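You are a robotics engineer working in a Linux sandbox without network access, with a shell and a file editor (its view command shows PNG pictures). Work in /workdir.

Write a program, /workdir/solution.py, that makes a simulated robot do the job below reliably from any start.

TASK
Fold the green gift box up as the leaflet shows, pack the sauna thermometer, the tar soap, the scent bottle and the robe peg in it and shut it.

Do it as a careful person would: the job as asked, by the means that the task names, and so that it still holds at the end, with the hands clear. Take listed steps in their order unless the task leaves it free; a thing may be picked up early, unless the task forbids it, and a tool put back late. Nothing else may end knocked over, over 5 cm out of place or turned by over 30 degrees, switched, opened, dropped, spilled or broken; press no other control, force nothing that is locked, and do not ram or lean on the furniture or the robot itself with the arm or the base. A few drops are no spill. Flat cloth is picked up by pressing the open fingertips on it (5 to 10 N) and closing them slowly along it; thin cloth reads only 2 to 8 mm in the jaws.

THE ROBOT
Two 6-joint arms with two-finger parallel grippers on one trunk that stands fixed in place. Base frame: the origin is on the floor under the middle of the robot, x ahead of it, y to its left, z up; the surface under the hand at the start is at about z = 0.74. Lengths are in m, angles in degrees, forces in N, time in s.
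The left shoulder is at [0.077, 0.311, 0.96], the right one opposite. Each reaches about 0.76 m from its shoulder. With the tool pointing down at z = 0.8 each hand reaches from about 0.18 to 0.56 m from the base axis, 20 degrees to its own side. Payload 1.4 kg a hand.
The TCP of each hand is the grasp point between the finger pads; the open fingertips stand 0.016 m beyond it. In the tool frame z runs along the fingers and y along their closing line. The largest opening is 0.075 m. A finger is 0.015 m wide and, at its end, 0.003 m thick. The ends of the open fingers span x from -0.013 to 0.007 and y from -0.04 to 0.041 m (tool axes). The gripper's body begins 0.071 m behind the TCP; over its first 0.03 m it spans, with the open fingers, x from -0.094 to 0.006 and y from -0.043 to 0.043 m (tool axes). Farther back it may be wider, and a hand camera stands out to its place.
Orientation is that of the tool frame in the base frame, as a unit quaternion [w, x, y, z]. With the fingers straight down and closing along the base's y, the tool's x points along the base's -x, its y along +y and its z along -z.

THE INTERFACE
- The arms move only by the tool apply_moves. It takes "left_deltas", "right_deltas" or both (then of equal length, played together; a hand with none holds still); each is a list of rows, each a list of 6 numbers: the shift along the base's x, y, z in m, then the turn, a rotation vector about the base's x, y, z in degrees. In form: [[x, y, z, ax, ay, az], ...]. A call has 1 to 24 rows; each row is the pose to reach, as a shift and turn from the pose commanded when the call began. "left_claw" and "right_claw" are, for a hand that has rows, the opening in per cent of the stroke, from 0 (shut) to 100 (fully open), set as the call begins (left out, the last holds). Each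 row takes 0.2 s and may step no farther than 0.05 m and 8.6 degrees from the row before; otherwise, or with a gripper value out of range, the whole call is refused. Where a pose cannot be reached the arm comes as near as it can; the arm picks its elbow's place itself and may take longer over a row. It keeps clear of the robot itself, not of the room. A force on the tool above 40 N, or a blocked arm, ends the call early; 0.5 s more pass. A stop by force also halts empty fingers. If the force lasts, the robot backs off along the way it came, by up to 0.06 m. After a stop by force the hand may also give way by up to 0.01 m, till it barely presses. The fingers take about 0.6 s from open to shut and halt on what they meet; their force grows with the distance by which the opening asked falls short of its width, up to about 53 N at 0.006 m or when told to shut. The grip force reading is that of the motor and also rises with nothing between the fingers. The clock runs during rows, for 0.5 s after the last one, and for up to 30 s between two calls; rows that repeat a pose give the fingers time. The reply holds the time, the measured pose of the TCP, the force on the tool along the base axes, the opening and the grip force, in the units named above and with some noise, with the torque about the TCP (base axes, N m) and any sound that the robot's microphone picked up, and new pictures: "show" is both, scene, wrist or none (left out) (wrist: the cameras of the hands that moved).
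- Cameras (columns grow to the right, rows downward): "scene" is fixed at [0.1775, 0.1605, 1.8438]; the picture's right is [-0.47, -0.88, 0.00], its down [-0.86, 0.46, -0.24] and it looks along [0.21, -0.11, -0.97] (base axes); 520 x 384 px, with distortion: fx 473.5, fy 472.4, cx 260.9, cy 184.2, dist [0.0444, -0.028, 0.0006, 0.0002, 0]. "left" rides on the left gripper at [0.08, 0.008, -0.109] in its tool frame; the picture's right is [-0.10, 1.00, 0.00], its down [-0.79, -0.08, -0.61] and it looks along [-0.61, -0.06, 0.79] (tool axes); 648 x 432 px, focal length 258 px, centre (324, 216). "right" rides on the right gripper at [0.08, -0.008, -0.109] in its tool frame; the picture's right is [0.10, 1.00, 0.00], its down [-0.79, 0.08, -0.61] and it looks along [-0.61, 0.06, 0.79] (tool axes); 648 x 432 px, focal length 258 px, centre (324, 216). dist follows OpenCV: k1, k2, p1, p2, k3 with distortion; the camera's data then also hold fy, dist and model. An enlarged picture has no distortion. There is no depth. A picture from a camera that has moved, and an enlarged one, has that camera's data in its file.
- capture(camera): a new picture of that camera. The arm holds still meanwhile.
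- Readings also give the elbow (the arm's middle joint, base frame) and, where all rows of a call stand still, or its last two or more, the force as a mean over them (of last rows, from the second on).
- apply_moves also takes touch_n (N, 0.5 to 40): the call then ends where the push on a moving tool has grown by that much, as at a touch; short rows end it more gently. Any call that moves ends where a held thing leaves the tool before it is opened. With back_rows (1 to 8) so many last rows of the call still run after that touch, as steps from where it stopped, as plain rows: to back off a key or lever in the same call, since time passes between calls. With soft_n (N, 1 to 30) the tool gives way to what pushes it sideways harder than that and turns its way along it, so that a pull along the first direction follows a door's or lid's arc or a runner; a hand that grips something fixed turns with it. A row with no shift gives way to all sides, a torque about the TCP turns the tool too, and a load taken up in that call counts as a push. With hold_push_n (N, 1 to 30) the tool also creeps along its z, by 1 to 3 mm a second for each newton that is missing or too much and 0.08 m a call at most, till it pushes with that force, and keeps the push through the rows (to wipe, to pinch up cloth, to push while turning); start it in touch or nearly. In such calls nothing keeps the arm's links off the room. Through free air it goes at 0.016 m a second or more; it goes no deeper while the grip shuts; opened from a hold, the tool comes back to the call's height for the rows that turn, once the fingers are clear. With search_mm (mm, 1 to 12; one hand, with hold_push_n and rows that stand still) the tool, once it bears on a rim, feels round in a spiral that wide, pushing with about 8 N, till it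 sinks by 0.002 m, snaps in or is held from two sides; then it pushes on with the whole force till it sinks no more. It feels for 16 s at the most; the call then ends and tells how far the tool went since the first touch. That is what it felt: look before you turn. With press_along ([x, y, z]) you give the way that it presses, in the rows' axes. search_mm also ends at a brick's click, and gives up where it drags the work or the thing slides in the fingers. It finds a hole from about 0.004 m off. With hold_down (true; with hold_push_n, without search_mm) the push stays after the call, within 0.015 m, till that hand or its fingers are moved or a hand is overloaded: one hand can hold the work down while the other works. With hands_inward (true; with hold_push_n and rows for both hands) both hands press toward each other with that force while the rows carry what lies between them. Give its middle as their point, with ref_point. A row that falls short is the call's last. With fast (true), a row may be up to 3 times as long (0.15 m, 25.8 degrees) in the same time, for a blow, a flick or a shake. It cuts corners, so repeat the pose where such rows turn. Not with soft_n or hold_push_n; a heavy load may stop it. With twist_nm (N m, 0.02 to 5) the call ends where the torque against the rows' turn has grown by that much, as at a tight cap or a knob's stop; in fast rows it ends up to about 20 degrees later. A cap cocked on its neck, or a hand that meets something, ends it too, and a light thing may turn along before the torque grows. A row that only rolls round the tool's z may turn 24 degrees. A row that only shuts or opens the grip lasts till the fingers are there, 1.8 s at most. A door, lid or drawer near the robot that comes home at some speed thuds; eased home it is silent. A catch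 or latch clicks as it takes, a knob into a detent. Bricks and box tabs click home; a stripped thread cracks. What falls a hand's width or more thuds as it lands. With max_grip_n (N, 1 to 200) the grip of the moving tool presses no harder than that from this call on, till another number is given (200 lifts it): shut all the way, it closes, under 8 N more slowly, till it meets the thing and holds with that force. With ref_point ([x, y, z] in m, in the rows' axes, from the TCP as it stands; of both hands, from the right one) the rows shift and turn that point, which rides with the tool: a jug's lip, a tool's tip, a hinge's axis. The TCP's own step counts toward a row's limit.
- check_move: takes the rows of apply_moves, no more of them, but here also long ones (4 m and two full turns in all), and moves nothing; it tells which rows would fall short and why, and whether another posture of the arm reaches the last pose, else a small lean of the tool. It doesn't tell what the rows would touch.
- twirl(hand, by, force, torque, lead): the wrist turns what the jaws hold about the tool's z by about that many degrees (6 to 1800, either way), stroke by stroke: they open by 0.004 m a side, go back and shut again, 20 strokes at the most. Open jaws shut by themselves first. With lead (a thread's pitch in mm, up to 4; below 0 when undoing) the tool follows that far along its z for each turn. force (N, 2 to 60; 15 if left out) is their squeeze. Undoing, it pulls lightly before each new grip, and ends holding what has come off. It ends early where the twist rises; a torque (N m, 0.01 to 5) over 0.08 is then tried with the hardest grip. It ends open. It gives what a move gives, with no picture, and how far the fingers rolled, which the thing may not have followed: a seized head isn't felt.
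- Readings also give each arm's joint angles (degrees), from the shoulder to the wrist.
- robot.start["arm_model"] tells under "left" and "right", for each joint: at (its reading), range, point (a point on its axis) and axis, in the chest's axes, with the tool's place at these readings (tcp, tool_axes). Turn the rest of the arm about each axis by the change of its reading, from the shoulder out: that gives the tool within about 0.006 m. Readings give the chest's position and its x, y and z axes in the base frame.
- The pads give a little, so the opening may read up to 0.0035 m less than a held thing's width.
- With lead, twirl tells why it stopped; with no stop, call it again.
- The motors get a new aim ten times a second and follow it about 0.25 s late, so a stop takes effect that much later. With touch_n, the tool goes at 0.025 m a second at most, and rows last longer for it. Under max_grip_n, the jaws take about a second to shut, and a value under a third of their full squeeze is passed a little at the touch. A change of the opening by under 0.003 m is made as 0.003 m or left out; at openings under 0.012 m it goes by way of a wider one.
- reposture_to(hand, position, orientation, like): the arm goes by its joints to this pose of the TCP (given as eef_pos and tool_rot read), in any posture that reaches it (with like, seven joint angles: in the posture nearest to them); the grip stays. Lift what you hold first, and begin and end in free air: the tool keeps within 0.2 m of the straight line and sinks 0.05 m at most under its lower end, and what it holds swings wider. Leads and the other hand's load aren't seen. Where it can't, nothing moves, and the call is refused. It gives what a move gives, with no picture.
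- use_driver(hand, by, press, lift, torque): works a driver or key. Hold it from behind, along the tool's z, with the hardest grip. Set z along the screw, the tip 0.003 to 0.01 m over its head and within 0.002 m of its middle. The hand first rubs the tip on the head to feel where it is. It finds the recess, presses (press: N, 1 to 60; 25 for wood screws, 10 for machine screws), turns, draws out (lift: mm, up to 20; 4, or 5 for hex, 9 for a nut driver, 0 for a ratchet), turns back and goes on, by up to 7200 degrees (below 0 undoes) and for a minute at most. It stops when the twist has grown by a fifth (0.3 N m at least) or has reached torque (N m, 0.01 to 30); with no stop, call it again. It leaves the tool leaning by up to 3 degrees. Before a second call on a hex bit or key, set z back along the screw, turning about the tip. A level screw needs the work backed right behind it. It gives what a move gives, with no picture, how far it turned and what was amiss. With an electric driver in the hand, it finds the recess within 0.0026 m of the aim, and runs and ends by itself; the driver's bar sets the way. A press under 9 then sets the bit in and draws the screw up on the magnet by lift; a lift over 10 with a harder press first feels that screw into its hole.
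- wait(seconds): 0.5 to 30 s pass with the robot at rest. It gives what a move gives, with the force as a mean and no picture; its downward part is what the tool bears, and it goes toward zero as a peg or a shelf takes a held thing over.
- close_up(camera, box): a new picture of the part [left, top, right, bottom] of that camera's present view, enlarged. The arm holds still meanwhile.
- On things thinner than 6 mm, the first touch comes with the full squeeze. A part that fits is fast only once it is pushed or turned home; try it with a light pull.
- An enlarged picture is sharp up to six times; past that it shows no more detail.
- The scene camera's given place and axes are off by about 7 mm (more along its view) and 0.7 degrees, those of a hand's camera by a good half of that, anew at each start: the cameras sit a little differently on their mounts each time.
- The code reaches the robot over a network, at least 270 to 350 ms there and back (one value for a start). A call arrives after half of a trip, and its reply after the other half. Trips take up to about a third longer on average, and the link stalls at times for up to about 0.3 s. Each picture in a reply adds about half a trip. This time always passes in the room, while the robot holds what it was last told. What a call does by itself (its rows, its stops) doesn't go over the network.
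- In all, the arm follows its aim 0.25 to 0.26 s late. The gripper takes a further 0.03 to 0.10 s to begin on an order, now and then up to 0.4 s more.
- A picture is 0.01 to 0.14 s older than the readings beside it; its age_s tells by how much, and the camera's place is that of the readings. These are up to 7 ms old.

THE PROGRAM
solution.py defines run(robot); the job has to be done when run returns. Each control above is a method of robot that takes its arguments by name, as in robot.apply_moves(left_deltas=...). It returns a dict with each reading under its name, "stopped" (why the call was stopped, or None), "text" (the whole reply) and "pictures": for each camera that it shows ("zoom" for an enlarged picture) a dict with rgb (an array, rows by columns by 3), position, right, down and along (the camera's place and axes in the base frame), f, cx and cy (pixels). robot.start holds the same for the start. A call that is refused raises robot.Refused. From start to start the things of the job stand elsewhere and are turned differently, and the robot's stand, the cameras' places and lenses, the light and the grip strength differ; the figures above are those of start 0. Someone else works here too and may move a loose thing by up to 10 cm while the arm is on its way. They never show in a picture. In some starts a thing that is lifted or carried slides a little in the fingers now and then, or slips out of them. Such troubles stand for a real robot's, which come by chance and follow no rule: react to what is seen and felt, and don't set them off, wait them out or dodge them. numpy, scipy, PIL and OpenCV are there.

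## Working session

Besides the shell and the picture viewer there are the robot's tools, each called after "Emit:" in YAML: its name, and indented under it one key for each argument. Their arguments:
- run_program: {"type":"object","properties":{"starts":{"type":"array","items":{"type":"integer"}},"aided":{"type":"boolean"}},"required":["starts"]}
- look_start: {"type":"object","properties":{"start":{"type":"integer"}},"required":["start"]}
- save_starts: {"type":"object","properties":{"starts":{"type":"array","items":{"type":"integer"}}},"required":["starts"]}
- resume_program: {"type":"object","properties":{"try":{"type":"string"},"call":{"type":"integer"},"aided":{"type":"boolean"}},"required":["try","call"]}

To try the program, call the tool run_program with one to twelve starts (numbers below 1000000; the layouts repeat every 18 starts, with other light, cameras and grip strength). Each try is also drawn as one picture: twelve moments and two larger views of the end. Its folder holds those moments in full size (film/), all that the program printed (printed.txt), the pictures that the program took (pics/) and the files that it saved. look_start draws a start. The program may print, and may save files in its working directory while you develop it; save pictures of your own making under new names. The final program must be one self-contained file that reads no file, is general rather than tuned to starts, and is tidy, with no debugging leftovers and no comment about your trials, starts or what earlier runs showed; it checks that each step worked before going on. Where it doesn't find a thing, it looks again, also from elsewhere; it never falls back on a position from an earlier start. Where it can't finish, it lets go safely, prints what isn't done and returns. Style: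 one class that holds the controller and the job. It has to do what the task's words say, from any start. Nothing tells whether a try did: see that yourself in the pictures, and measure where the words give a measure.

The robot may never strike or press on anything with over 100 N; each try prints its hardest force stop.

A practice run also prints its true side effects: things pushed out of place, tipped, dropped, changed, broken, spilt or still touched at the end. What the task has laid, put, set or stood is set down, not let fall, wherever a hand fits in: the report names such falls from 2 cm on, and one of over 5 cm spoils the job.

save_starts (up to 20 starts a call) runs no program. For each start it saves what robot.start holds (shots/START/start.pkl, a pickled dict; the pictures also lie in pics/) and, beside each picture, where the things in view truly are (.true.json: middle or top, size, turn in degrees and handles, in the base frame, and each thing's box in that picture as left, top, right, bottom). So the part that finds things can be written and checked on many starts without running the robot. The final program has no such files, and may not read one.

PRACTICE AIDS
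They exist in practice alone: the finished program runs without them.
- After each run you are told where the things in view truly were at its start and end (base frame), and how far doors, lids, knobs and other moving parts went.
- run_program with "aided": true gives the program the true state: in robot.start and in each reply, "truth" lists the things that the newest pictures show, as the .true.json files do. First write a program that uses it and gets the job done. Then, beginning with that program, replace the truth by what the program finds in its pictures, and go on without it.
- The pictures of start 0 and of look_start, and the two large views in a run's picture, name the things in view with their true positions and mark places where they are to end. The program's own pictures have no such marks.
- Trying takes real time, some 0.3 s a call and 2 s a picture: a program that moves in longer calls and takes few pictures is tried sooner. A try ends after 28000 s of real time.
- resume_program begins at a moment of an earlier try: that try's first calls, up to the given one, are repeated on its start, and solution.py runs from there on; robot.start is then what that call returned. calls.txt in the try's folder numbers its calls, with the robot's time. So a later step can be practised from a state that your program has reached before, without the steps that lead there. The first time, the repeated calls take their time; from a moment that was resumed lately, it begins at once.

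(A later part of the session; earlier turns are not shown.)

```bash
cd /workdir; cat src/10_head.py
```

```text
"""Folds the green gift box as its leaflet shows, packs four things in it and shuts it.

Lengths are in m, angles in degrees, forces in N. The job is planned for a blank whose lid lies to the
robot's right; for one that lies the other way round, the robot's readings and moves are mirrored.
The box frame has its origin on the table under the middle of the floor, y toward the lid and x toward
the robot. A hand's pose is that of the point between its fingertips.
"""
from collections import namedtuple
from contextlib import suppress
from functools import cache, partial
from itertools import chain, product, repeat, starmap
from types import SimpleNamespace

import cv2
import numpy as np
from scipy import ndimage
from scipy.optimize import least_squares

X, Y, Z = np.eye(3)
L, R = 'left', 'right'


def unit(v):
    return np.asarray(v, float) / np.linalg.norm(v)


def sincos(angle):
    return np.sin(np.radians(angle)), np.cos(np.radians(angle))


def rotation(rotvec):
    return cv2.Rodrigues(np.radians(np.asarray(rotvec, float)))[0]


def rotvec(matrix):
    return np.degrees(cv2.Rodrigues(np.ascontiguousarray(matrix[:3, :3]))[0].ravel())


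def pose(turn=np.eye(3), place=(0, 0, 0)):
    frame = np.eye(4)
    frame[:3, :3], frame[:3, 3] = turn, place
    return frame


def shift(x, y, z):
    return pose(place=(x, y, z))


def about(point, axis, angle):
    turn = rotation(axis * angle)
    return pose(turn, point - turn @ point)


def inverse(frame):
    return pose(frame[:3, :3].T, -frame[:3, :3].T @ frame[:3, 3])


def apply(frame, points):
    return np.asarray(points, float) @ frame[:3, :3].T + frame[:3, 3]


def blend(start, end, part):
    turn = rotation(rotvec(end @ inverse(start)) * part) @ start[:3, :3]
    return pose(turn, start[:3, 3] * (1 - part) + end[:3, 3] * part)


def apart(a, b):
    """The distance and the angle between two poses."""
    return np.linalg.norm(a[:3, 3] - b[:3, 3]), np.linalg.norm(rotvec(a @ inverse(b)))


def heading(vector):
    return np.degrees(np.arctan2(vector[1], vector[0]))


def on_table(x, y, yaw):
    return pose(rotation(Z * yaw), (x, y, TABLE))


def tool(place, yaw=0, tilt=0, toward=0):
    """Fingers down, turned by yaw, then tilted so that they point toward the given heading."""
    sin, cos = sincos(toward)
    return pose(rotation([sin * tilt, -cos * tilt, 0]) @ rotation(Z * yaw) @ np.diag([-1., 1, -1]), place)


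def pushing(frame, force, point=None, torque=0):
    """An aim for a hand: a pose with the wrench that the hand is to exert there."""
    lever = np.zeros(3) if point is None else point - frame[:3, 3]
    return frame, np.r_[force, np.cross(lever, force) + torque]


def lifted(frame, height):
    return shift(0, 0, height) @ frame


def to_block(points, low, high):
    """How far points lie outside a block."""
    outside = np.maximum(low - points, points - high)
    return np.linalg.norm(np.maximum(outside, 0), axis=-1) + np.minimum(outside.max(-1), 0)


def project(points):
    """Pixels of points that are given in a hand camera's frame."""
    return CENTRE + FOCAL * points[..., :2] / np.maximum(points[..., 2:], 1e-3)


def in_picture(pixels, border=2):
    return ((pixels > border) & (pixels < 2 * CENTRE - border)).all(-1)


def sample(image, pixels):
    spots = (pixels - .5).astype(np.float32).reshape(len(pixels), -1, 2)
    values = cv2.remap(image, spots, None, cv2.INTER_LINEAR, borderMode=cv2.BORDER_REPLICATE)
    return values.reshape(pixels.shape[:-1] + image.shape[2:])


def greenness(rgb):
    return (rgb[..., 1] - rgb[..., 0]) / (rgb[..., 1] + rgb[..., 0] + 12)


def warmth(rgb):
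    return (rgb[..., 0] - rgb[..., 2]) / (rgb[..., 0] + rgb[..., 2] + 12)


def cells(points):
    """Row and column of the table's cells at these places."""
    return tuple(np.round((np.asarray(points)[..., :2] - GRID[0, 0, :2]) / CELL).astype(int).clip(0, [249, 399]).T)


def blank_panels():
    """The blank's panels: parent, a point on the crease, the crease's axis and the outline."""
    def mirrored(outline):
        return [(-x, y) for x, y in outline][::-1]

    def whole(half):
        return half + mirrored(half)

    panels = {
        'floor': (None, (0, 0), X, whole([(101.5, -81.5), (101.5, 81.5)])),
        'front wall': ('floor', (0, -81.5), -X, whole([(103.6, -129.6), (103.6, -86), (101.5, -81.5)])),
        'wall top': ('front wall', (0, -129.6), -X, whole([(99.3, -136.3), (99.7, -129.6)])),
        'inner wall': ('wall top', (0, -136.3), -X,
                       whole([(39, -183), (41, -186), (72, -186), (74, -183), (96.5, -183), (99.3, -136.3)])),
        'back wall': ('floor', (0, 81.5), X, whole([(101.5, 81.5), (101.5, 129.7)])),
        'lid': ('back wall', (0, 129.7), X, whole([(97.7, 129.7), (97.7, 282.7)])),
        'flap': ('lid', (0, 282.7), X, whole([(92, 282.7), (80.5, 322.4)]))}
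    for sign, end, order in ((1, 'near ', list), (-1, 'far ', mirrored)):
        panels[end + 'side'] = ('floor', (101.5 * sign, 0), -Y * sign,
                                order([(101.5, -79), (150, -79), (150, 79), (101.5, 79)]))
        panels[end + 'front ear'] = (end + 'side', (0, -78.2), -X, order(
            [(105.2, -138.6), (138.4, -138.6), (148.2, -119.5), (148.2, -79), (105.2, -79)]))
        panels[end + 'back ear'] = (end + 'side', (0, 78.2), X, order(
            [(105, 79), (148.2, 79), (148.2, 114.5), (138, 133.7), (105, 133.7)]))
        panels[end + 'wing'] = ('lid', (97.2 * sign, 0), -Y * sign, order(
            [(97.7, 136.3), (105, 137.5), (113, 142.5), (121, 151), (129, 163.5), (137.2, 179.5),
             (137.2, 261), (97.7, 276)]))
    return {name: SimpleNamespace(parent=parent, pivot=np.r_[np.divide(pivot, 1000), CARD / 2], axis=axis,
                                  outline=np.divide(outline, 1000))
            for name, (parent, pivot, axis, outline) in panels.items()}


def panel_frames(angles):
    """Where each panel lies in the box frame with its creases folded by the given angles."""
    frames = {None: np.eye(4)}
    for name, panel in PANELS.items():
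        frames[name] = frames[panel.parent] @ about(panel.pivot, panel.axis, angles.get(name, 0))
    return frames


def panel_rims():
    """Points along every panel's outline: the panel's number, the place and the direction."""
    rims = []
    for number, panel in enumerate(PANELS.values()):
        for start, end in zip(panel.outline, np.roll(panel.outline, -1, 0)):
            count = max(1, int(np.linalg.norm(end - start) / .003))
            rims += [(number, np.r_[start + (end - start) * (index + .5) / count, 0], np.r_[unit(end - start), 0])
                     for index in range(count)]
    return map(np.array, zip(*rims))


def panel_polygons():
    """Each panel's face, and the quadrangles of its cut edges."""
    polygons = []
    for name, panel in PANELS.items():
        face = np.pad(panel.outline, ((0, 0), (0, 1)))
        edges = np.stack([face, np.roll(face, -1, 0)], 1)
        for other in PANELS.values():
            if other is panel or other.parent == name:
                edges = edges[np.abs(np.cross(edges - other.pivot, other.axis)[..., 2]).max(1) > .001]
        polygons.append((face, np.concatenate([edges, edges[:, ::-1] + Z * CARD], 1)))
    return polygons


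def tones(rgb):
    """Lightness and two hues, weighted for matching."""
    return np.stack([np.log(rgb.mean(-1) + 20), 4 * greenness(rgb), 2 * warmth(rgb)], -1).astype(np.float32)


def stencil(shape, middle, size):
    """A mask over SPOTS of a round (2) or square (12) shape, or of lettering; lengths are in mm."""
    if not isinstance(shape, str):
        return np.float32((((SPOTS - middle) * 2 / size) ** shape).sum(-1) < 1)
    text = cv2.putText(np.zeros((60, 400), np.uint8), shape, (10, 45), cv2.FONT_HERSHEY_SIMPLEX, 1, 1, 4)
    left, top, *extent = cv2.boundingRect(text)
    return sample(cv2.blur(np.float32(text), (3, 3)), ((SPOTS - middle) / size * [1, -1] + .5) * extent + [left, top])


def thing(width, grip, parts, dial=None):
    """A thing: the width and the spot (x, z) where it is gripped, its parts, and the middle of its dial.

    Each part has a shape, a middle and a size, its lowest and its highest level in mm, and a colour.
    """
    extent = np.max([[*np.abs(middle) + np.divide(size, 2), high] for _, middle, size, _, high, _ in parts], 0) / 1000
    return SimpleNamespace(width=width, grip=np.array([grip[0], 0, grip[1]]), extent=extent, top=extent[2],
                           radius=np.linalg.norm(extent[:2]), round=extent[0] == extent[1], dial=dial,
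                           parts=[(stencil(*part[:3]), *part[3:]) for part in parts])


def wheel(along, hub, diameter, thickness, colour):
    """The parts of a disc that stands on its rim and leans a little; hub is the level of its middle."""
    return [(12, (0, along + .2 * rise), (np.sqrt(diameter ** 2 - 4 * rise ** 2), thickness),
             hub + rise - diameter / 14, round(hub + rise + diameter / 14), colour)
            for rise in np.arange(-3, 4) * diameter / 7]


def looks(model, eye, spacing):
    """How a thing on wood looks from an eye in its frame: an image, and points on it and round it.

    The image lies in the plane of the thing's top. Each point has its spot in the image and its place.
    """
    shadow = cv2.GaussianBlur(np.max([part[0] for part in model.parts], 0), (0, 0), 6)
    image, levels = np.zeros((*shadow.shape, 3), np.float32), np.zeros_like(shadow)
    for level in range(round(model.top * 1000) + 1):
        scale = (eye[2] - model.top) / (eye[2] - level / 1000)
        warp = np.c_[np.eye(2) * scale, (1 - scale) * (eye[:2] * 1000 - SPOTS[0, 0])]
        if level == 0:
            image += (1 - .5 * cv2.warpAffine(shadow, warp, shadow.shape))[..., None] * WOOD
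        for mask, low, high, colour in model.parts:
            if low <= level <= high:
                mask = cv2.warpAffine(mask, warp, mask.shape)
                image += mask[..., None] * (np.float32(colour) * (1 if level == high else .72) - image)
                levels[mask > .5] = level + .1
    gaps, nearest = ndimage.distance_transform_edt(levels == 0, return_indices=True)
    spots = np.arange(40000 // spacing ** 2)[:, None] * [.754878, .56984] % 1 * 199
    cell = tuple(spots[:, ::-1].round().astype(int).T)
    level = levels[tuple(nearest)][cell][:, None] / 1000
    places = eye[:2] + ((spots + SPOTS[0, 0]) / 1000 - eye[:2]) * (eye[2] - level) / (eye[2] - model.top)
    keep = gaps[cell] < 3 + spacing
    own = gaps[cell][keep] == 0
    return SimpleNamespace(image=tones(image), spots=spots[keep] + .5, points=np.c_[places, level][keep],
                           own=own, weights=np.float32(np.where(own | (model.radius < .035), 1, .2)))


def hand_spheres():
    """Spheres (x, y, z, radius) that cover an open gripper and its camera."""
    fingers = [(x, side * (.0375 + radius), -depth, radius) for side in (1, -1)
               for depth, radius in ((.004, .002), (.02, .004), (.04, .008), (.06, .012))
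               for x in np.linspace(.006 - radius, radius - .007 - 1.2 * depth, 2 + int(depth / .02))]
    body = [(x, y, -.095, .018) for x in np.linspace(-.085, -.012, 4) for y in np.linspace(-.042, .042, 4)]
    wrist = [(-.044, 0, z, .034) for z in (-.13, -.155, -.18)]
    camera = [(*CAMERA + Y * y, .022) for y in (-.012, .012)] + [(x, 0, -.15, .012) for x in (0, .025, .05)]
    return np.array(fingers + body + wrist + camera)


TABLE = 0.74
CARD = 0.003
WOOD = (160, 143, 118)
PANELS = blank_panels()
RIM_PANEL, RIM, RIM_WAY = panel_rims()
POLYGONS = panel_polygons()

SPOTS = np.stack(np.meshgrid(np.arange(200), np.arange(200)), -1) - 99.5
THINGS = {
    'sauna thermometer': thing(.052, (.006, .003), [(12, (0, 0), (98, 52), 0, 14, (165, 137, 115)),
                                                    (2, (-35, 0), (7, 7), 14, 14, (70, 55, 45)),
                                                    (2, (15, 0), (47, 47), 14, 23, (185, 160, 75)),
                                                    (2, (15, 0), (42, 42), 23, 23, (215, 215, 212)),
                                                    (2, (15, 0), (4, 4), 23, 23, (70, 70, 70))], (.015, 0)),
    'tar soap': thing(.045, (0, .007), [(12, (0, 0), (70, 45), 0, 24, (210, 200, 160)),
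                                        (12, (0, 0), (66, 46), 0, 7, (75, 60, 52)),
                                        (12, (0, 0), (52, 46), 12, 19, (120, 110, 88)),
                                        (12, (0, -14.5), (70, 14), 24, 24, (60, 47, 42)),
                                        ('TAR', (-18, 7.5), (22, 15), 24, 24, (45, 40, 32)),
                                        ('SOAP', (13, 7.5), (32, 15), 24, 24, (45, 40, 32)),
                                        ('80g', (0, -15), (21, 10), 24, 24, (200, 200, 195))]),
    'scent bottle': thing(.032, (-.007, .006), [(12, (34, 0), (21, 19), 3, 19, (55, 54, 54)),
                                                (12, (-11, 0), (65, 32), 0, 24, (85, 45, 30)),
                                                (12, (-11.5, 0), (47, 26), 24, 24, (210, 212, 208)),
                                                ('BIRCH', (-12, 3.5), (26, 10), 24, 24, (85, 115, 85))]),
    'robe peg': thing(.028, (0, .016), [(2, (0, 0), (42, 42), 0, 7, (78, 60, 50)),
                                        (2, (0, 0), (16, 16), 7, 19, (78, 60, 50)),
                                        (2, (0, 0), (29, 29), 19, 29, (100, 76, 62))])}

# Other ways in which a thing may lie once it has fallen.
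TIPPED = {
    'scent bottle': [thing(.028, (-.007, .007), [(12, (34, 0), (21, 19), 5, 22, (55, 54, 54)),
                                                 (12, (-11, 0), (65, 28), 0, 28, (108, 60, 45))])],
    'robe peg': [thing(.042, (0, .016), [(2, (0, 0), (29, 29), 0, 11, (78, 60, 50)),
                                         (2, (0, 0), (16, 16), 11, 25, (78, 60, 50)),
                                         (2, (0, 0), (42, 42), 25, 31, (100, 76, 62))]),
                 thing(.031, (0, .01), [*wheel(-3, 19, 16, 15, (70, 54, 46)), *wheel(-13, 21, 42, 6, (100, 76, 62)),
                                        *wheel(9, 16, 30, 12, (100, 76, 62))])]}

STROKE = 0.075
TIP = shift(0, 0, .016)
APEX = np.array([.0063, .0018, .0152])
CAMERA = np.array([.085, 0, -.13])
SPHERES = hand_spheres()
MIRROR = np.diag([1., -1, 1, 1])
MOUNT = {L: pose(rotation([-28.43, -31.37, 91.74]), (.08, .008, -.1092))}
MOUNT[R] = MIRROR @ MOUNT[L] @ np.diag([-1., 1, 1, 1])
FOCAL, CENTRE = 257.6, np.array([324., 216.])
SIDE, OTHER = {L: 1, R: -1}, {L: R, R: L}
PLATFORM = np.array([[-.2, -.44, .8], [.16, .44, .85]])
SHOULDER = {hand: np.array([.06, .3 * side, TABLE]) for hand, side in SIDE.items()}

# The joints: which readings they are, their give in degrees per N m (motor, and gears beyond the
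# reading), their friction band and play, and their droop, in degrees.
JOINTS = [0, 1, 3, 4, 5, 6]
MOTOR_GIVE = np.degrees(1 / np.array([80, 80, 80, 10, 10, 10]))
GEAR_GIVE = np.array([.02, .02, .02, .7, .7, .7])
BAND = np.array([.25, .85, .45, .42, .45, .42])
PLAY = np.array([.15, .06, .04, .04, .07, .05])
DROOP = np.array([0, .15, 0, 0, 0, 0])

# An arm that is stretched farther than this follows badly and misreads its force.
LEAST_ELBOW = 30

# The leaflet as a block in its own frame (x through its thickness, y along its foot, z up its face), how
# far it leans back, and what it shows in rows across its face: the height, the colour and the places.
LEAFLET = np.array([[0, -.21, 0], [.1, .21, .3]])
LEAFLET_LEAN = pose(rotation(Y * 28))
LEAFLET_ROWS = [((-.006, 0), 'table', np.linspace(-.2, .2, 14)), ((0, .006), 'white', np.linspace(-.2, .2, 14)),
                ((0, .02), 'white', (-.204, -.19, .19, .204)), ((0, .02), 'table', (-.23, -.216, .216, .23)),
                ((0, .045), 'green', (-.11, -.1, .1, .11)), ((0, .13), 'green', (-.157, -.052, .052, .157)),
                ((0, .21), 'green', (-.157, -.052, .052, .157)), ((0, .1), 'white', (-.204, -.1, 0, .1, .204))]

# The table from above: the cell size and each cell's place.
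CELL = 0.004
GRID = np.stack(np.broadcast_arrays(np.arange(-.1, .9, CELL)[:, None], np.arange(-.8, .8, CELL), TABLE), -1)

# The left hand's stops (x, y, yaw, tilt) on a first and on a further survey of the table.
SURVEYS = (((.3, .35, -20, 10), (.36, .2, 0, 22), (.38, .45, 10, 16), (.2, .45, 0, 10), (.25, .45, 80, 10)),
           ((.25, .5, 100, 10), (.12, .58, 20, 10), (.45, .52, 20, 25), (.42, .3, -10, 30), (.35, .3, -60, 10),
            (.34, .14, -50, 10)))

# For each ear, the hand that folds it and that hand's pose on the way (ear's angle, yaw, tilt, toward).
EARS = {'near front ear': (L, [(-40, 50, 0, 0), (0, 66, 12, 0), (60, 70, 12, -50), (120, 70, 5, -90)]),
        'far front ear': (L, [(0, 20, 8, -50), (45, 50, 8, -70), (90, 80, 10, -60), (150, 85, 15, 0)]),
        'near back ear': (R, [(-40, -50, 0, 0), (0, -62, 12, 0), (60, -66, 12, 50), (120, -66, 5, 90)]),
        'far back ear': (R, [(0, -20, 8, 50), (45, -50, 8, 70), (90, -72, 10, 60), (150, -72, 15, 0)])}

# Where the box best lies for each part of the job (x, y, yaw), and how it is folded then.
FRONT = ('front wall', 'wall top', 'inner wall')
CHAINS = ((FRONT[:1], FRONT[1:]), (['back wall'], ['lid']))
SIDES_UP = {'near side': 92, 'far side': 92}
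TRAY = {**SIDES_UP, **dict.fromkeys([*FRONT, *EARS], 90)}
STATIONS = {'far side': ((.371, .029, 185), {}),
            'near side': ((.379, .046, 173), {'far side': 94, 'far front ear': -40, 'far back ear': -40}),
            'far ears': ((.38, .005, 180), {**SIDES_UP, **dict.fromkeys(EARS, -40)}),
            'near ears': ((.38, .005, 180), {**TRAY, **dict.fromkeys(FRONT, 0)}),
            'far wing': ((.35, .2, 180), TRAY),
            'near wing': ((.38, .23, 175), {**TRAY, 'far wing': 96}),
            'lid': ((.35, 0, 180), {**TRAY, 'far wing': 96, 'near wing': 96})}

# How each outer panel is folded: the station; the least and the wished angle at rest; the hand that nips it
# and the one that sweeps it over, each with its spot along the crease, its outer finger and its lean; that
# hand's first and last roll and its last push; and the other hand's spot, pose (yaw, tilt, toward) and force.
Edge = namedtuple('Edge', 'station rest nip sweep rolls push spot hold force')
EDGES = {
    'far side': Edge('far side', (84, 95), (L, -.045, 1, 0), (L, -.045, 1, -17), (8, 0), 17,
                     (.02, .018), (-55, 33, 80), 20),
    'near side': Edge('near side', (84, 95), (R, .03, 1, 0), (L, -.01, -1, 10), (8, 22), 17,
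                      (-.04, .02), (40, 33, 95), 20),
    'far wing': Edge('far wing', (93, 99), (L, .2, 1, 0), (L, .198, 1, -17), (8, 0), 6,
                     (.019, .258), (-62, 27, 80), 20),
    'near wing': Edge('near wing', (93, 97), (R, .2, 1, 0), (L, .195, -1, 20), (8, 22), 6,
                      (-.015, .26), (-10, 35, 78), 18),
    'flap': Edge('near wing', (42, 50), (R, 0, -1, 0), (R, 0, -1, 0), (12, 0), 4, (0, .185), (0, 35, -90), 18)}

# How far a panel is swept over, and where it then comes to rest.
SPRING_BACK = ((80, 102, 130, 153, 160, 172), (38, 53, 76, 89, 96, 104))

# Where each thing lies in the box (x, y), and how far off it may lie in each direction.
SLOTS = {'sauna thermometer': ((-.049, .002), (.012, .02)), 'tar soap': ((.012, .026), (.012, .013)),
         'scent bottle': ((.062, .002), (.013, .025)), 'robe peg': ((.012, -.037), (.02, .016))}
```

```bash
cd /workdir; for r in runs/1[1-3][0-9]_*; do [ -f $r/log.txt ] && grep -h "TEXT.*force on the tool" $r/log.txt | sed "s/.*(\(left\|right\) hand).*\] rows [0-9]* /\1 /; s/<genexpr>:[0-9]*>//; s/achieve:[0-9]*>//g; s/:[0-9]*>/>/g" | sed "s|^|$(basename $r) |"; done | awk '{k=$2" "$3; sub(/:[0-9]+$/,"",k); c[k]++; if(!((k,$1) in s)){s[k,$1]=1; n[k]++}} END{for(k in c) print c[k], n[k], k}' | sort -rn; ls -d runs/1[1-3][0-9]_* | wc -l
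```

```text
29 19 right fold_edge>fold>nip
3 3 left fold_edge>fold>sweep>step
2 2 left fold_edge>fold>nip
1 1 right 
110
```

```bash
cd /workdir; cat src/40_handle.py src/60_lid.py
```

```text
    # ------------------------------------------------------------------ placing the box

    def over_box(self, place, yaw=0, tilt=0, toward=0):
        """A hand's pose at a place in the box frame; the turns count from the box's far side."""
        return self.box @ tool(place, yaw + 180, tilt, toward + 180)

    def outermost_aims(self, station):
        """The hands and their aims that need the most room at a station."""
        for name, recipe in EDGES.items():
            if recipe.station == station:
                nip, sweep = self.crease(name, *recipe.nip[1:]), self.crease(name, *recipe.sweep[1:])
                yield from ((recipe.nip[0], self.pad(nip, -1, -.018, CARD, .065, roll, (0, -22))) for roll in (3, -26))
                yield recipe.sweep[0], self.pad(sweep, 1, sweep.length + .008, 0, STROKE, recipe.rolls[0], (0, -1))
                yield OTHER[recipe.sweep[0]], pushing(self.holding(recipe), -Z * recipe.force)
        for name, (hand, _) in EARS.items():
            if name.split()[0] + ' ears' == station:
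                yield hand, self.at_ear(name, -45, gap=.022)
                yield from ((hand, self.at_ear(name, angle)) for angle in (-15, 0, 30, 90, 150))
                yield OTHER[hand], pushing(self.steadying(OTHER[hand]), -Z * 15)

    def lack_of_room(self, hand, aim):
        """How much room a hand lacks at an aim: to the leaflet, to the platform or in its own joints."""
        joints = self.solve(hand, aim[0], spare=3)
        if joints is None:
            return .05
        return max(.012 - self.off_leaflet(self.body(hand, joints)),
                   1.5 * (.02 - self.off_platform(hand, self.ahead(hand, joints, aim[1]))),
                   (joints[2] - 150) / 500, (45 - joints[2]) / 1000,
                   (apart(self.forward(hand, joints), aim[0])[1] - 6) / 1000)

    def plan_station(self, station):
        """The pose nearest to the wished one at which the box rests on the table and the hands have room."""
        (wish, angles), now = STATIONS[station], self.box
        frames = panel_frames(angles)
        corners = np.vstack([apply(frames[name], face) for name, (face, _) in zip(PANELS, POLYGONS)])
        props = [(x, y, 0) for x, y in (*product((-.08, .08), (-.07, .07)), (0, .2), (0, -.17))]
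        changes = (np.array(list(np.ndindex(31, 21, 9))) - [22, 10, 4]) * [.005, .015, 4]
        costs = ((changes / (.01, .03, 4)) ** 2).sum(1)
        best, least = None, np.inf
        for cost, change in zip(np.sort(costs), changes[np.argsort(costs)]):
            self.box = on_table(*wish + change)
            lacks = chain([.022 - self.room[cells(apply(self.box, props))].min(),
                           .008 - self.off_leaflet(np.pad(apply(self.box, corners), ((0, 0), (0, 1))))],
                          starmap(self.lack_of_room, self.outermost_aims(station)))
            while cost < least and (lack := next(lacks, None)) is not None:
                cost += (max(lack, 0) / .0015) ** 2
            if cost < least:
                best, least = self.box, cost
        self.box = now
        return best

    def plan_slide(self, hand, end):
        """A pose in the box frame at which a hand can slide the flat blank to its end pose, or None."""
        halfway = blend(self.box, end, .5)
        spots = (.26, .22, .17) if hand == R else (-.04,) if self.angles['front wall'] > 10 else (-.15, -.1, -.04)
        for tilt, y, x in product((0, 20, 35), spots, (0, -.05, .05)):
            place = apply(halfway, [x, y, CARD + .007 * sincos(tilt)[0]])
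            yaw = heading(place - SHOULDER[hand])
            touch = inverse(halfway) @ tool(place, yaw, tilt, yaw)
            if all(self.reaches(hand, box @ touch, .025) and self.room[cells((box @ touch)[:3, 3])] > .015
                   for box in (self.box, end)):
                return touch
        return None

    def slide_blank(self, target):
        """Slides the flat blank toward a pose under the shut fingertips, of both hands if they reach."""
        distance, angle = apart(self.box, target)
        most = min(1.2, .13 / (distance + .004 * angle))
        for hands, part in product(((L, R), (L,), (R,)), (most, most / 2, most / 4)):
            end = blend(self.box, target, part)
            touches = {hand: self.plan_slide(hand, end) for hand in hands}
            if all(touch is not None for touch in touches.values()):
                break
        else:
            raise RuntimeError('no hand can slide the box')
        starts, ends = ({hand: box @ touch for hand, touch in touches.items()} for box in (self.box, end))
        shifts = {hand: (ends[hand] - starts[hand])[:3, 3] for hand in hands}
        longest = np.linalg.norm(list(shifts.values()), axis=1).max()
        presses = {hand: -Z * (2 + 4 * np.linalg.norm(shifts[hand]) / longest) for hand in hands}
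        forces = {hand: presses[hand] + 3.2 * shifts[hand] / longest for hand in hands}
        self.approach(starts, dict.fromkeys(hands, 0))
        self.move({hand: [lifted(starts[hand], .004), pushing(starts[hand], presses[hand])] for hand in hands},
                  step=.02, ramp=3)
        stops = [blend(self.box, end, part) for part in (0, .25, .5, .75, 1)]
        self.move({hand: [pushing(stop @ touches[hand], forces[hand]) for stop in stops] for hand in hands},
                  step=.008, turn=3, hold=1)
        self.box = blend(self.box, end, .8)
        self.move({hand: [pushing(aim, presses[hand]), aim, self.raised(hand, aim, .07)] for hand, aim in ends.items()},
                  step=.02)

    def wall_grip(self, name, *where):
        """A hand's pose astride a wall that stands."""
        sin, cos = sincos(self.angles[name])
        return self.pad(self.crease(name, *where), 1, .024 * cos / sin - .003 * (name == 'front wall'), .024, 0, 0)[0]

    def shift_box(self, target):
        """Slides the box toward a pose, by one of its walls where a hand can grip one."""
        sides = [name for name in SIDES_UP if self.angles[name] > 70]
        walls = ['front wall'] if self.angles['inner wall'] > 75 else sides
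        for part, lean, hand, wall, along, finger in product((1, .5, .25), (0, 17, -17), SIDE, walls,
                                                             (0, -.045, .045), (1, -1)):
            start, end = self.wall_grip(wall, along, finger, lean), blend(self.box, target, part)
            stops = [blend(self.box, end, part) @ inverse(self.box) @ start for part in (0, .33, .67, 1)]
            if all(self.reaches(hand, lifted(stop, up), .005) for stop in stops[::3] for up in (0, .04)):
                break
        else:
            return self.slide_blank(target)
        self.approach({hand: start}, {hand: .03})
        self.go(hand, start)
        self.go(hand, start, jaw=0, grip=25, hold=2)
        self.go(hand, *stops, step=.015, turn=3, hold=1)
        self.box = end
        self.go(hand, stops[-1], stops[-1], jaw=.028, grip=200, hold=2)
        self.go(hand, self.raised(hand, stops[-1], .08), step=.02)

    def place_box(self, station):
        target = self.stations[station]
        self.achieve(None, partial(self.shift_box, target),
                     lambda: np.less(apart(self.box, target), (.006, 2.5)).all(), tries=8)

    def approach(self, aims, jaws):
        """Brings hands over their aims at the box; a hand with no aim goes aside."""
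        height = max(.07, self.headroom())
        self.travel({hand: self.raised(hand, aims[hand], height) if hand in aims else self.rest(hand)
                     for hand in SIDE}, jaws, hold=1)
        self.check_box(next(iter(aims)))

    # ------------------------------------------------------------------ handling the things

    def packed(self, name):
        """Whether a thing lies between the walls of the folded box."""
        x, y, _ = apply(inverse(self.box), self.things[name][:3, 3])
        return abs(x) < .08 and abs(y) < .055 and self.angles['inner wall'] > 60

    def free_room(self, name):
        """For each cell, how much room the thing would have there."""
        room = np.minimum(self.room, ndimage.distance_transform_edt(1 - self.footprint(self.box, self.angles)) * CELL)
        for other, place in self.things.items():
            if other != name:
                room = np.minimum(room, np.linalg.norm(GRID - place[:3, 3], axis=2) - self.models[other].radius)
        return room - self.models[name].radius

    def off_things(self, name, points):
        """How far some points are from the things other than the named one."""
        return min(to_block(apply(inverse(place), points), *np.outer((-1, 1), self.models[other].extent)).min()
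                   for other, place in self.things.items() if other != name)

    def plan_carry(self, name, targets, lift, tilts):
        """The best hand, its pose in the thing's frame, the thing's goal and the lift, or None."""
        model, place, room, plans = self.models[name], self.things[name], self.free_room(name), []
        fingertips = [(x, side * (model.width / 2 + .015), 0) for x in (-.01, .005) for side in (1, -1)]
        for tilt, yaw, hand in product(tilts, range(0, 360, 15 if model.round else 180), SIDE):
            def reachable(frame):
                camera = apply(frame @ grip, CAMERA)
                return ((camera[2] > TABLE + .075 or room[cells(camera)] > 0)
                        and all(self.reaches(hand, lifted(frame @ grip, up)) for up in (0, lift)))

            grip = tool(model.grip + Z * .007 * abs(sincos(tilt)[0]), yaw, tilt, yaw)
            free = self.packed(name) or self.off_things(name, apply(place @ grip, fingertips)) > .003
            if free and np.linalg.norm(place[:3, 3] - SHOULDER[hand]) < .7 and reachable(place):
                twist = np.abs(self.solve(hand, place @ grip) - self.arms[hand].home)[5] / 400
                for cost, spot, turn in targets(hand):
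                    goal = pose(rotation(Z * (turn - yaw)), spot)
                    if reachable(goal):
                        plans.append((cost + abs(tilt) / 100 + twist, hand, grip, goal, lift))
                        break
        return min(plans, key=lambda plan: plan[0])[1:] if plans else None

    def plan_pull(self, name):
        """The hand, and its pose on top of a thing that no hand can grip."""
        top = apply(self.things[name], self.models[name].grip * [2, 0, 0] + Z * self.models[name].top)
        for tilt, hand, turn in product((20, 0, -20, 30, -35, 40, 50), SIDE, (0, -25, 25, -50, 50)):
            yaw = heading(top - SHOULDER[hand]) + turn
            touch = tool(top, yaw, tilt, yaw) @ shift(-.007 * np.sign(tilt), 0, 0)
            if self.reaches(hand, touch, 0) and self.reaches(hand, lifted(touch, .04), 0):
                return hand, inverse(self.things[name]) @ touch, None, .04
        raise Unfinished(f'the {name} lies out of reach')

    def pull(self, name, hand, touch):
        """Draws a thing nearer under the shut fingertips."""
        start = self.things[name][:3, 3]
        room = self.free_room(name)

        def cost(end):
            squeeze = np.maximum(.01 - room[cells(np.linspace(start, end, 8)[2:])], 0)
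            return abs(np.linalg.norm(end - SHOULDER[hand]) - .42) + 4 * squeeze.mean() + 4 * squeeze[-1]

        ends = [start + rotation(Z * turn) @ X * far for turn in range(0, 360, 15) for far in (.06, .1, .14, .18)]
        ends = sorted(ends, key=cost)
        end = next((end for end in ends if self.reaches(hand, shift(*end - start) @ touch, 0)), start)
        aim, drag = shift(*end - start) @ touch, 1.5 * unit(end - start + Z * 1e-4)
        self.go(hand, lifted(touch, .006), touch, pushing(touch, -4 * Z), jaw=0, ramp=2)
        self.go(hand, pushing(touch, drag - 4 * Z), pushing(aim, drag - 4 * Z), aim, lifted(aim, .04), step=.01)
        self.things[name] = shift(*end - start) @ self.things[name]

    def carry(self, name, hand, grip, goal, lift):
        """Grips a thing under a hand, lifts it and sets it down at its goal."""
        model, start = self.models[name], self.things[name] @ grip
        opening = model.width + (.012 if self.packed(name) else .026)
        self.go(hand, lifted(start, .03), start, jaw=opening, step=.008, hold=1)
        if self.tip(hand)[2, 3] > start[2, 3] + .007:
            self.go(hand, lifted(start, .04))
            raise RuntimeError(f'a finger has come down on the {name}')
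        self.go(hand, start, jaw=0, grip=25, hold=3)
        if all(abs(self.arms[hand].width - lie.width) > .007 for lie in self.lies(name)):
            raise RuntimeError(f'the {name} is not in the fingers')
        grip = lifted(grip, self.tip(hand)[2, 3] - start[2, 3])
        end = goal @ grip
        try:
            self.go(hand, lifted(start, lift))
            self.travel({hand: lifted(end, lift)}, height=end[2, 3] - TABLE + lift, grip=None, step=.025, hold=2)
        except RuntimeError as trouble:
            held = self.tip(hand) @ inverse(grip)
            self.things[name] = on_table(*held[:2, 3], heading(held[:, 0]))
            if 'left the tool' not in str(trouble):
                self.set_down(hand, self.things[name] @ grip)
            raise
        self.things[name] = goal
        self.set_down(hand, shift(*-self.slip(name, hand, grip)) @ end)

    def slip(self, name, hand, grip):
        """How far a held thing is seen to be from where the fingers should hold it."""
        due = self.tip(hand) @ inverse(grip)
        photo = self.photo(hand, due[2, 3] - TABLE)
        score, seen = self.refine(self.models[name], photo, np.r_[due[:2, 3], heading(due[:, 0])])
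        return np.r_[seen[:2] - due[:2, 3], 0] * (score > .58)

    def set_down(self, hand, end):
        """Lowers a held thing till it stands, a little aside if it meets something on the way, and lets it go."""
        for aside in ((0, 0), (0, -.005), (0, .005), (.005, 0), (-.005, 0), (0, 0)):
            spot = shift(*self.box[:3, :2] @ aside) @ end
            self.go(hand, lifted(spot, .033), lifted(spot, .008), step=.012, hold=1)
            if self.tip(hand)[2, 3] < end[2, 3] + .017:
                break
            self.go(hand, lifted(spot, .033))
        self.go(hand, pushing(spot, -2 * Z), step=.004, hold=1)
        self.go(hand, spot, jaw=self.arms[hand].width + .009, grip=200, hold=2)
        self.go(hand, lifted(spot, .03), self.raised(hand, spot, .08), step=.012)

    def parking(self, name, hand):
        """Free spots off the box's way for a thing: the cost, the place and the hand's yaw there."""
        reach = np.linalg.norm(GRID - SHOULDER[hand], axis=2)
        cost = (np.linalg.norm(GRID - self.things[name][:3, 3], axis=2) / 4 + 3 * np.maximum(reach - .42, 0)
                + 8 * np.maximum(.05 - self.free_room(name), 0) + 9 * (reach < .27)
                + 9 * ((GRID[..., 0] < .29) & (np.abs(GRID[..., 1]) < .53))
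                + 20 * np.maximum(self.models[name].radius + .055 - self.aside, 0))[::5, ::5].ravel()
        places = GRID[::5, ::5].reshape(-1, 3)
        return [(cost[index], places[index], heading(places[index] - SHOULDER[hand]))
                for index in np.argsort(cost)[:25]]

    def hover(self, name, hand, grip, lift):
        """Brings a hand down over a thing by stages; tells whether the thing still lies as it was planned for."""
        planned = self.things[name]
        for height in (.09, .045):
            over = self.raised(hand, self.things[name] @ grip, height)
            self.travel({hand: over, OTHER[hand]: self.rest(OTHER[hand])}, {hand: STROKE}, hold=2)
            self.look_at(name, hand)
            if (np.greater(apart(planned, self.things[name]), (.02, 15)).any()
                    or any(self.solve(hand, lifted(self.things[name] @ grip, up)) is None for up in (0, lift))):
                return False
        return True

    def bring(self, name, slot=None):
        """Takes a thing to its slot, else to a free spot, else draws it nearer; it is looked at before and after."""
        for _ in range(4):
            spots = cache(partial(self.parking, name))
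            hand, grip, goal, lift = (slot and self.plan_carry(name, slot, .066, (0, 15))
                                      or self.plan_carry(name, spots, .042, (0, -15, 15, 30, -30, 40, 48))
                                      or self.plan_pull(name))
            if self.hover(name, hand, grip, lift):
                break
        else:
            raise RuntimeError(f'the {name} is seen in another place each time')
        if goal is None:
            self.attempt(partial(self.pull, name, hand, self.things[name] @ grip))
        elif not self.attempt(partial(self.carry, name, hand, grip, goal, lift)):
            self.fumbled.add(name)
        self.travel({hand: self.raised(hand, self.things[name] @ grip, .12)}, {hand: STROKE}, hold=2)
        self.look_at(name, hand)

    def look_at(self, name, hand):
        """Notes where a thing lies that should be under a hand."""
        place, over = self.find_thing(name, [self.photo(hand)], self.things[name][:3, 3]), self.goal(hand)
        if place is None:
            self.fumbled.add(name)
            self.search([name])
            self.travel({hand: over, OTHER[hand]: self.rest(OTHER[hand])}, {hand: STROKE})
        else:
            self.things[name] = place

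    def clear_table(self):
        """Moves the things aside that lie where the box will be worked on."""
        stops = [self.box, *self.stations.values()]
        used = sum(self.footprint(blend(start, end, part), angles) for part in (.25, .5, .75, 1)
                   for start, end, (_, angles) in zip(stops, stops[1:], STATIONS.values()))
        self.aside = ndimage.distance_transform_edt(used == 0) * CELL

        def margin(name):
            return self.aside[cells(self.things[name][:3, 3])] - self.models[name].radius

        for name in sorted(THINGS, key=margin, reverse=True):
            self.achieve(f'the {name} is in the way', partial(self.bring, name), lambda: margin(name) > .035,
                         tries=6, look=False)

    def pack(self, name):
        """Lays a thing in its place in the box."""
        spot, leeway = SLOTS[name]

        def slot(hand):
            yaw = heading(-self.box[:, 0]) - (0 if THINGS[name].round else 90 * SIDE[hand])
            return [(0, apply(self.box, [*spot, CARD]), yaw)]

        def done():
            place = inverse(self.box) @ self.things[name]
            askew = 0 if THINGS[name].round else abs(place[0, 0])
            return (np.abs(place[:2, 3] - spot) < leeway).all() and askew < .3

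        self.loose = []
        self.achieve(None, partial(self.bring, name, slot), done, tries=6)
        if not self.packed(name):
            raise Unfinished(f'the {name} is not in the box')

    # ------------------------------------------------------------------ the lid

    @staticmethod
    def on_lid(back, lid, along, gap):
        """A spot off the lid's outer face with the back wall and the lid at these angles, and the way in."""
        frame = panel_frames({'back wall': back, 'lid': lid})['lid']
        return apply(frame, [0, PANELS['lid'].pivot[1] + along, -gap]), frame[:3, 2]

    def at_lid(self, place, tilt, force):
        return pushing(self.over_box(place, 0, tilt, 90), self.box[:3, :3] @ force)

    def behind_lid(self, back, lid, force=2, gap=0):
        """An aim that pushes on the lid's outer face near its end; the lower the lid, the flatter the hand."""
        tilt = np.clip(113 - back - lid, 20, 62)
        place, inward = self.on_lid(back, lid, .132, gap + .002 + .00045 * max(0, 108 - tilt - back - lid))
        return self.at_lid(place, tilt, inward * force - Z * .7 * (back > 80))

    def raise_lid(self):
        """Gives the back wall its first fold: the right hand lifts the flap while the left holds the front wall."""
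        def swing(back, force=0, flap=None):
            flap = flap or np.interp(back, (0, 55), (80, 48))
            frame = panel_frames({'back wall': back, 'flap': flap})['flap']
            return self.at_lid(apply(frame, [0, PANELS['flap'].pivot[1] + .013, CARD / 2]), 90 - back - flap,
                               rotation(X * back) @ [0, force, force])

        self.place_box('lid')
        wall = self.wall_grip('front wall')
        self.approach({L: wall, R: swing(0)[0]}, {L: .028, R: .05})
        self.move({L: [wall], R: [shift(*self.box[:3, 1] * .005) @ swing(0)[0]]}, step=.02)
        self.go(L, wall, jaw=0, grip=200, hold=2)
        self.go(R, swing(0), jaw=0, hold=4)
        self.go(R, swing(3, 1.5), *(swing(back, 2) for back in (10, 20, 35, 45, 55)), step=.025, hold=3)
        rest = swing(17, 0, 57)[0]
        self.go(R, swing(45, 1), swing(30, 0, 55), rest, step=.025)
        self.go(R, rest, jaw=.04, grip=200, hold=3)
        self.go(R, rest @ shift(0, 0, -.04), shift(*self.box[:3, :3] @ [0, .06, .06]) @ rest)
        self.go(L, wall, wall, wall, lifted(wall, .06), jaw=.0225, step=.02)
        self.angles['back wall'] = 15

    def shut_lid(self):
        """Lowers the lid with the right hand and tucks its flap behind the front wall with the left."""
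        def span(lid, force=3.5, brace=0, along=.0635, tilt=None):
            place, inward = self.on_lid(90, lid, along, .001)
            tilt = tilt or np.degrees(np.arccos((.0835 - place[1]) / STROKE))
            return pushing(self.over_box(place, 0, tilt, 90) @ shift(0, -STROKE / 2, 0),
                           self.box[:3, :3] @ (inward * force - Y * brace), apply(self.box, place))

        def before(y, z):
            return self.over_box([0, y, z], 0, 50, -90)

        def tuck(lid, flap, force=0, along=.031, gap=0):
            frame = panel_frames({'back wall': 90, 'lid': lid, 'flap': flap})['flap']
            return pushing(before(*apply(frame, [0, PANELS['flap'].pivot[1] + along, -CARD / 2 - gap])[1:]),
                           self.box[:3, :3] @ [0, force, -.2 * force])

        behind, back, lid = self.behind_lid, self.angles['back wall'], self.angles['lid']
        start = [shift(*self.box[:3, 1] * out) @ behind(back, lid, gap=.005)[0] for out in (.08, .05, 0)]
        brace = self.over_box([0, -.083, .045], 0, 40, -90) @ shift(0, -.006, 0)
        self.approach({L: brace @ shift(0, 0, -.025), R: start[0]}, {L: .012, R: 0})
        self.move({L: [brace @ shift(0, 0, -.025), brace], R: start[1:2]})
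        self.go(L, pushing(brace, [0, -3, -10]), ramp=5)
        stops = ((25, 5, 1), (40, 10, 1), (55, 15, 1.5), (70, 20, 1.5), (85, 25), (90, 34), (90, 45), (90, 56))
        self.go(R, start[2], *(behind(*stop) for stop in stops if sum(stop[:2]) > min(back + lid, 130)))
        self.go(R, span(50, 2, along=.11, tilt=30), jaw=STROKE, step=.03)
        self.go(R, span(50, along=.05, tilt=30), span(52, along=.05, tilt=40), span(54), step=.01)
        self.go(L, brace, brace @ shift(0, 0, -.03), jaw=.018, ramp=5)
        self.go(L, before(-.125, .095), jaw=0)
        self.go(R, span(60), span(68), hold=1)
        _, y, z = apply(inverse(self.box) @ self.tip(R), Y * STROKE / 2) - self.on_lid(90, 68, 0, .001)[0]
        lid = min(heading([z, -y]), 74)
        self.angles.update({'back wall': 90, 'lid': lid})
        if lid < 61:
            raise RuntimeError('the lid has not come down')
        self.loose = ['back wall', 'lid', 'flap']
        self.go(L, tuck(lid, 35, gap=.008), tuck(lid, 50, 1), step=.008)
        for stops in (((65, 3), (80, 5)), ((95, 6.5), (112, 7.5))):
            self.move({L: [tuck(lid, *stop) for stop in stops], R: [span(68, brace=force) for _, force in stops]},
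                      step=.005, hold=2)
        self.move({L: [tuck(75, 110, 7.5, .027), tuck(81, 105, 7, .018)], R: [span(76, 5, 7), span(83, 6, 6)]},
                  step=.004, hold=1)
        self.move({L: [tuck(81, 100, 0, .018), before(-.1, .07), before(-.14, .1)], R: [span(84, 6)]}, ramp=4)
        self.go(R, span(88, 8), span(90, 12), hold=2, ramp=3)
        self.go(R, span(90, 0), span(80, 0), shift(*self.box[:3, :3] @ [0, .14, .1]) @ span(80, 0)[0])
        self.angles.update({'back wall': 90, 'lid': 92, 'flap': 88})

    def close_lid(self):
        """Folds up the back wall and shuts the lid, till it is seen to stay shut."""
        def act():
            if self.angles['back wall'] + self.angles['lid'] < 12:
                return self.raise_lid()
            return self.shut_lid()

        self.loose = ['back wall', 'lid']
        self.achieve('the lid is not shut', act, lambda: self.angles['back wall'] + self.angles['lid'] > 175, tries=6)
```

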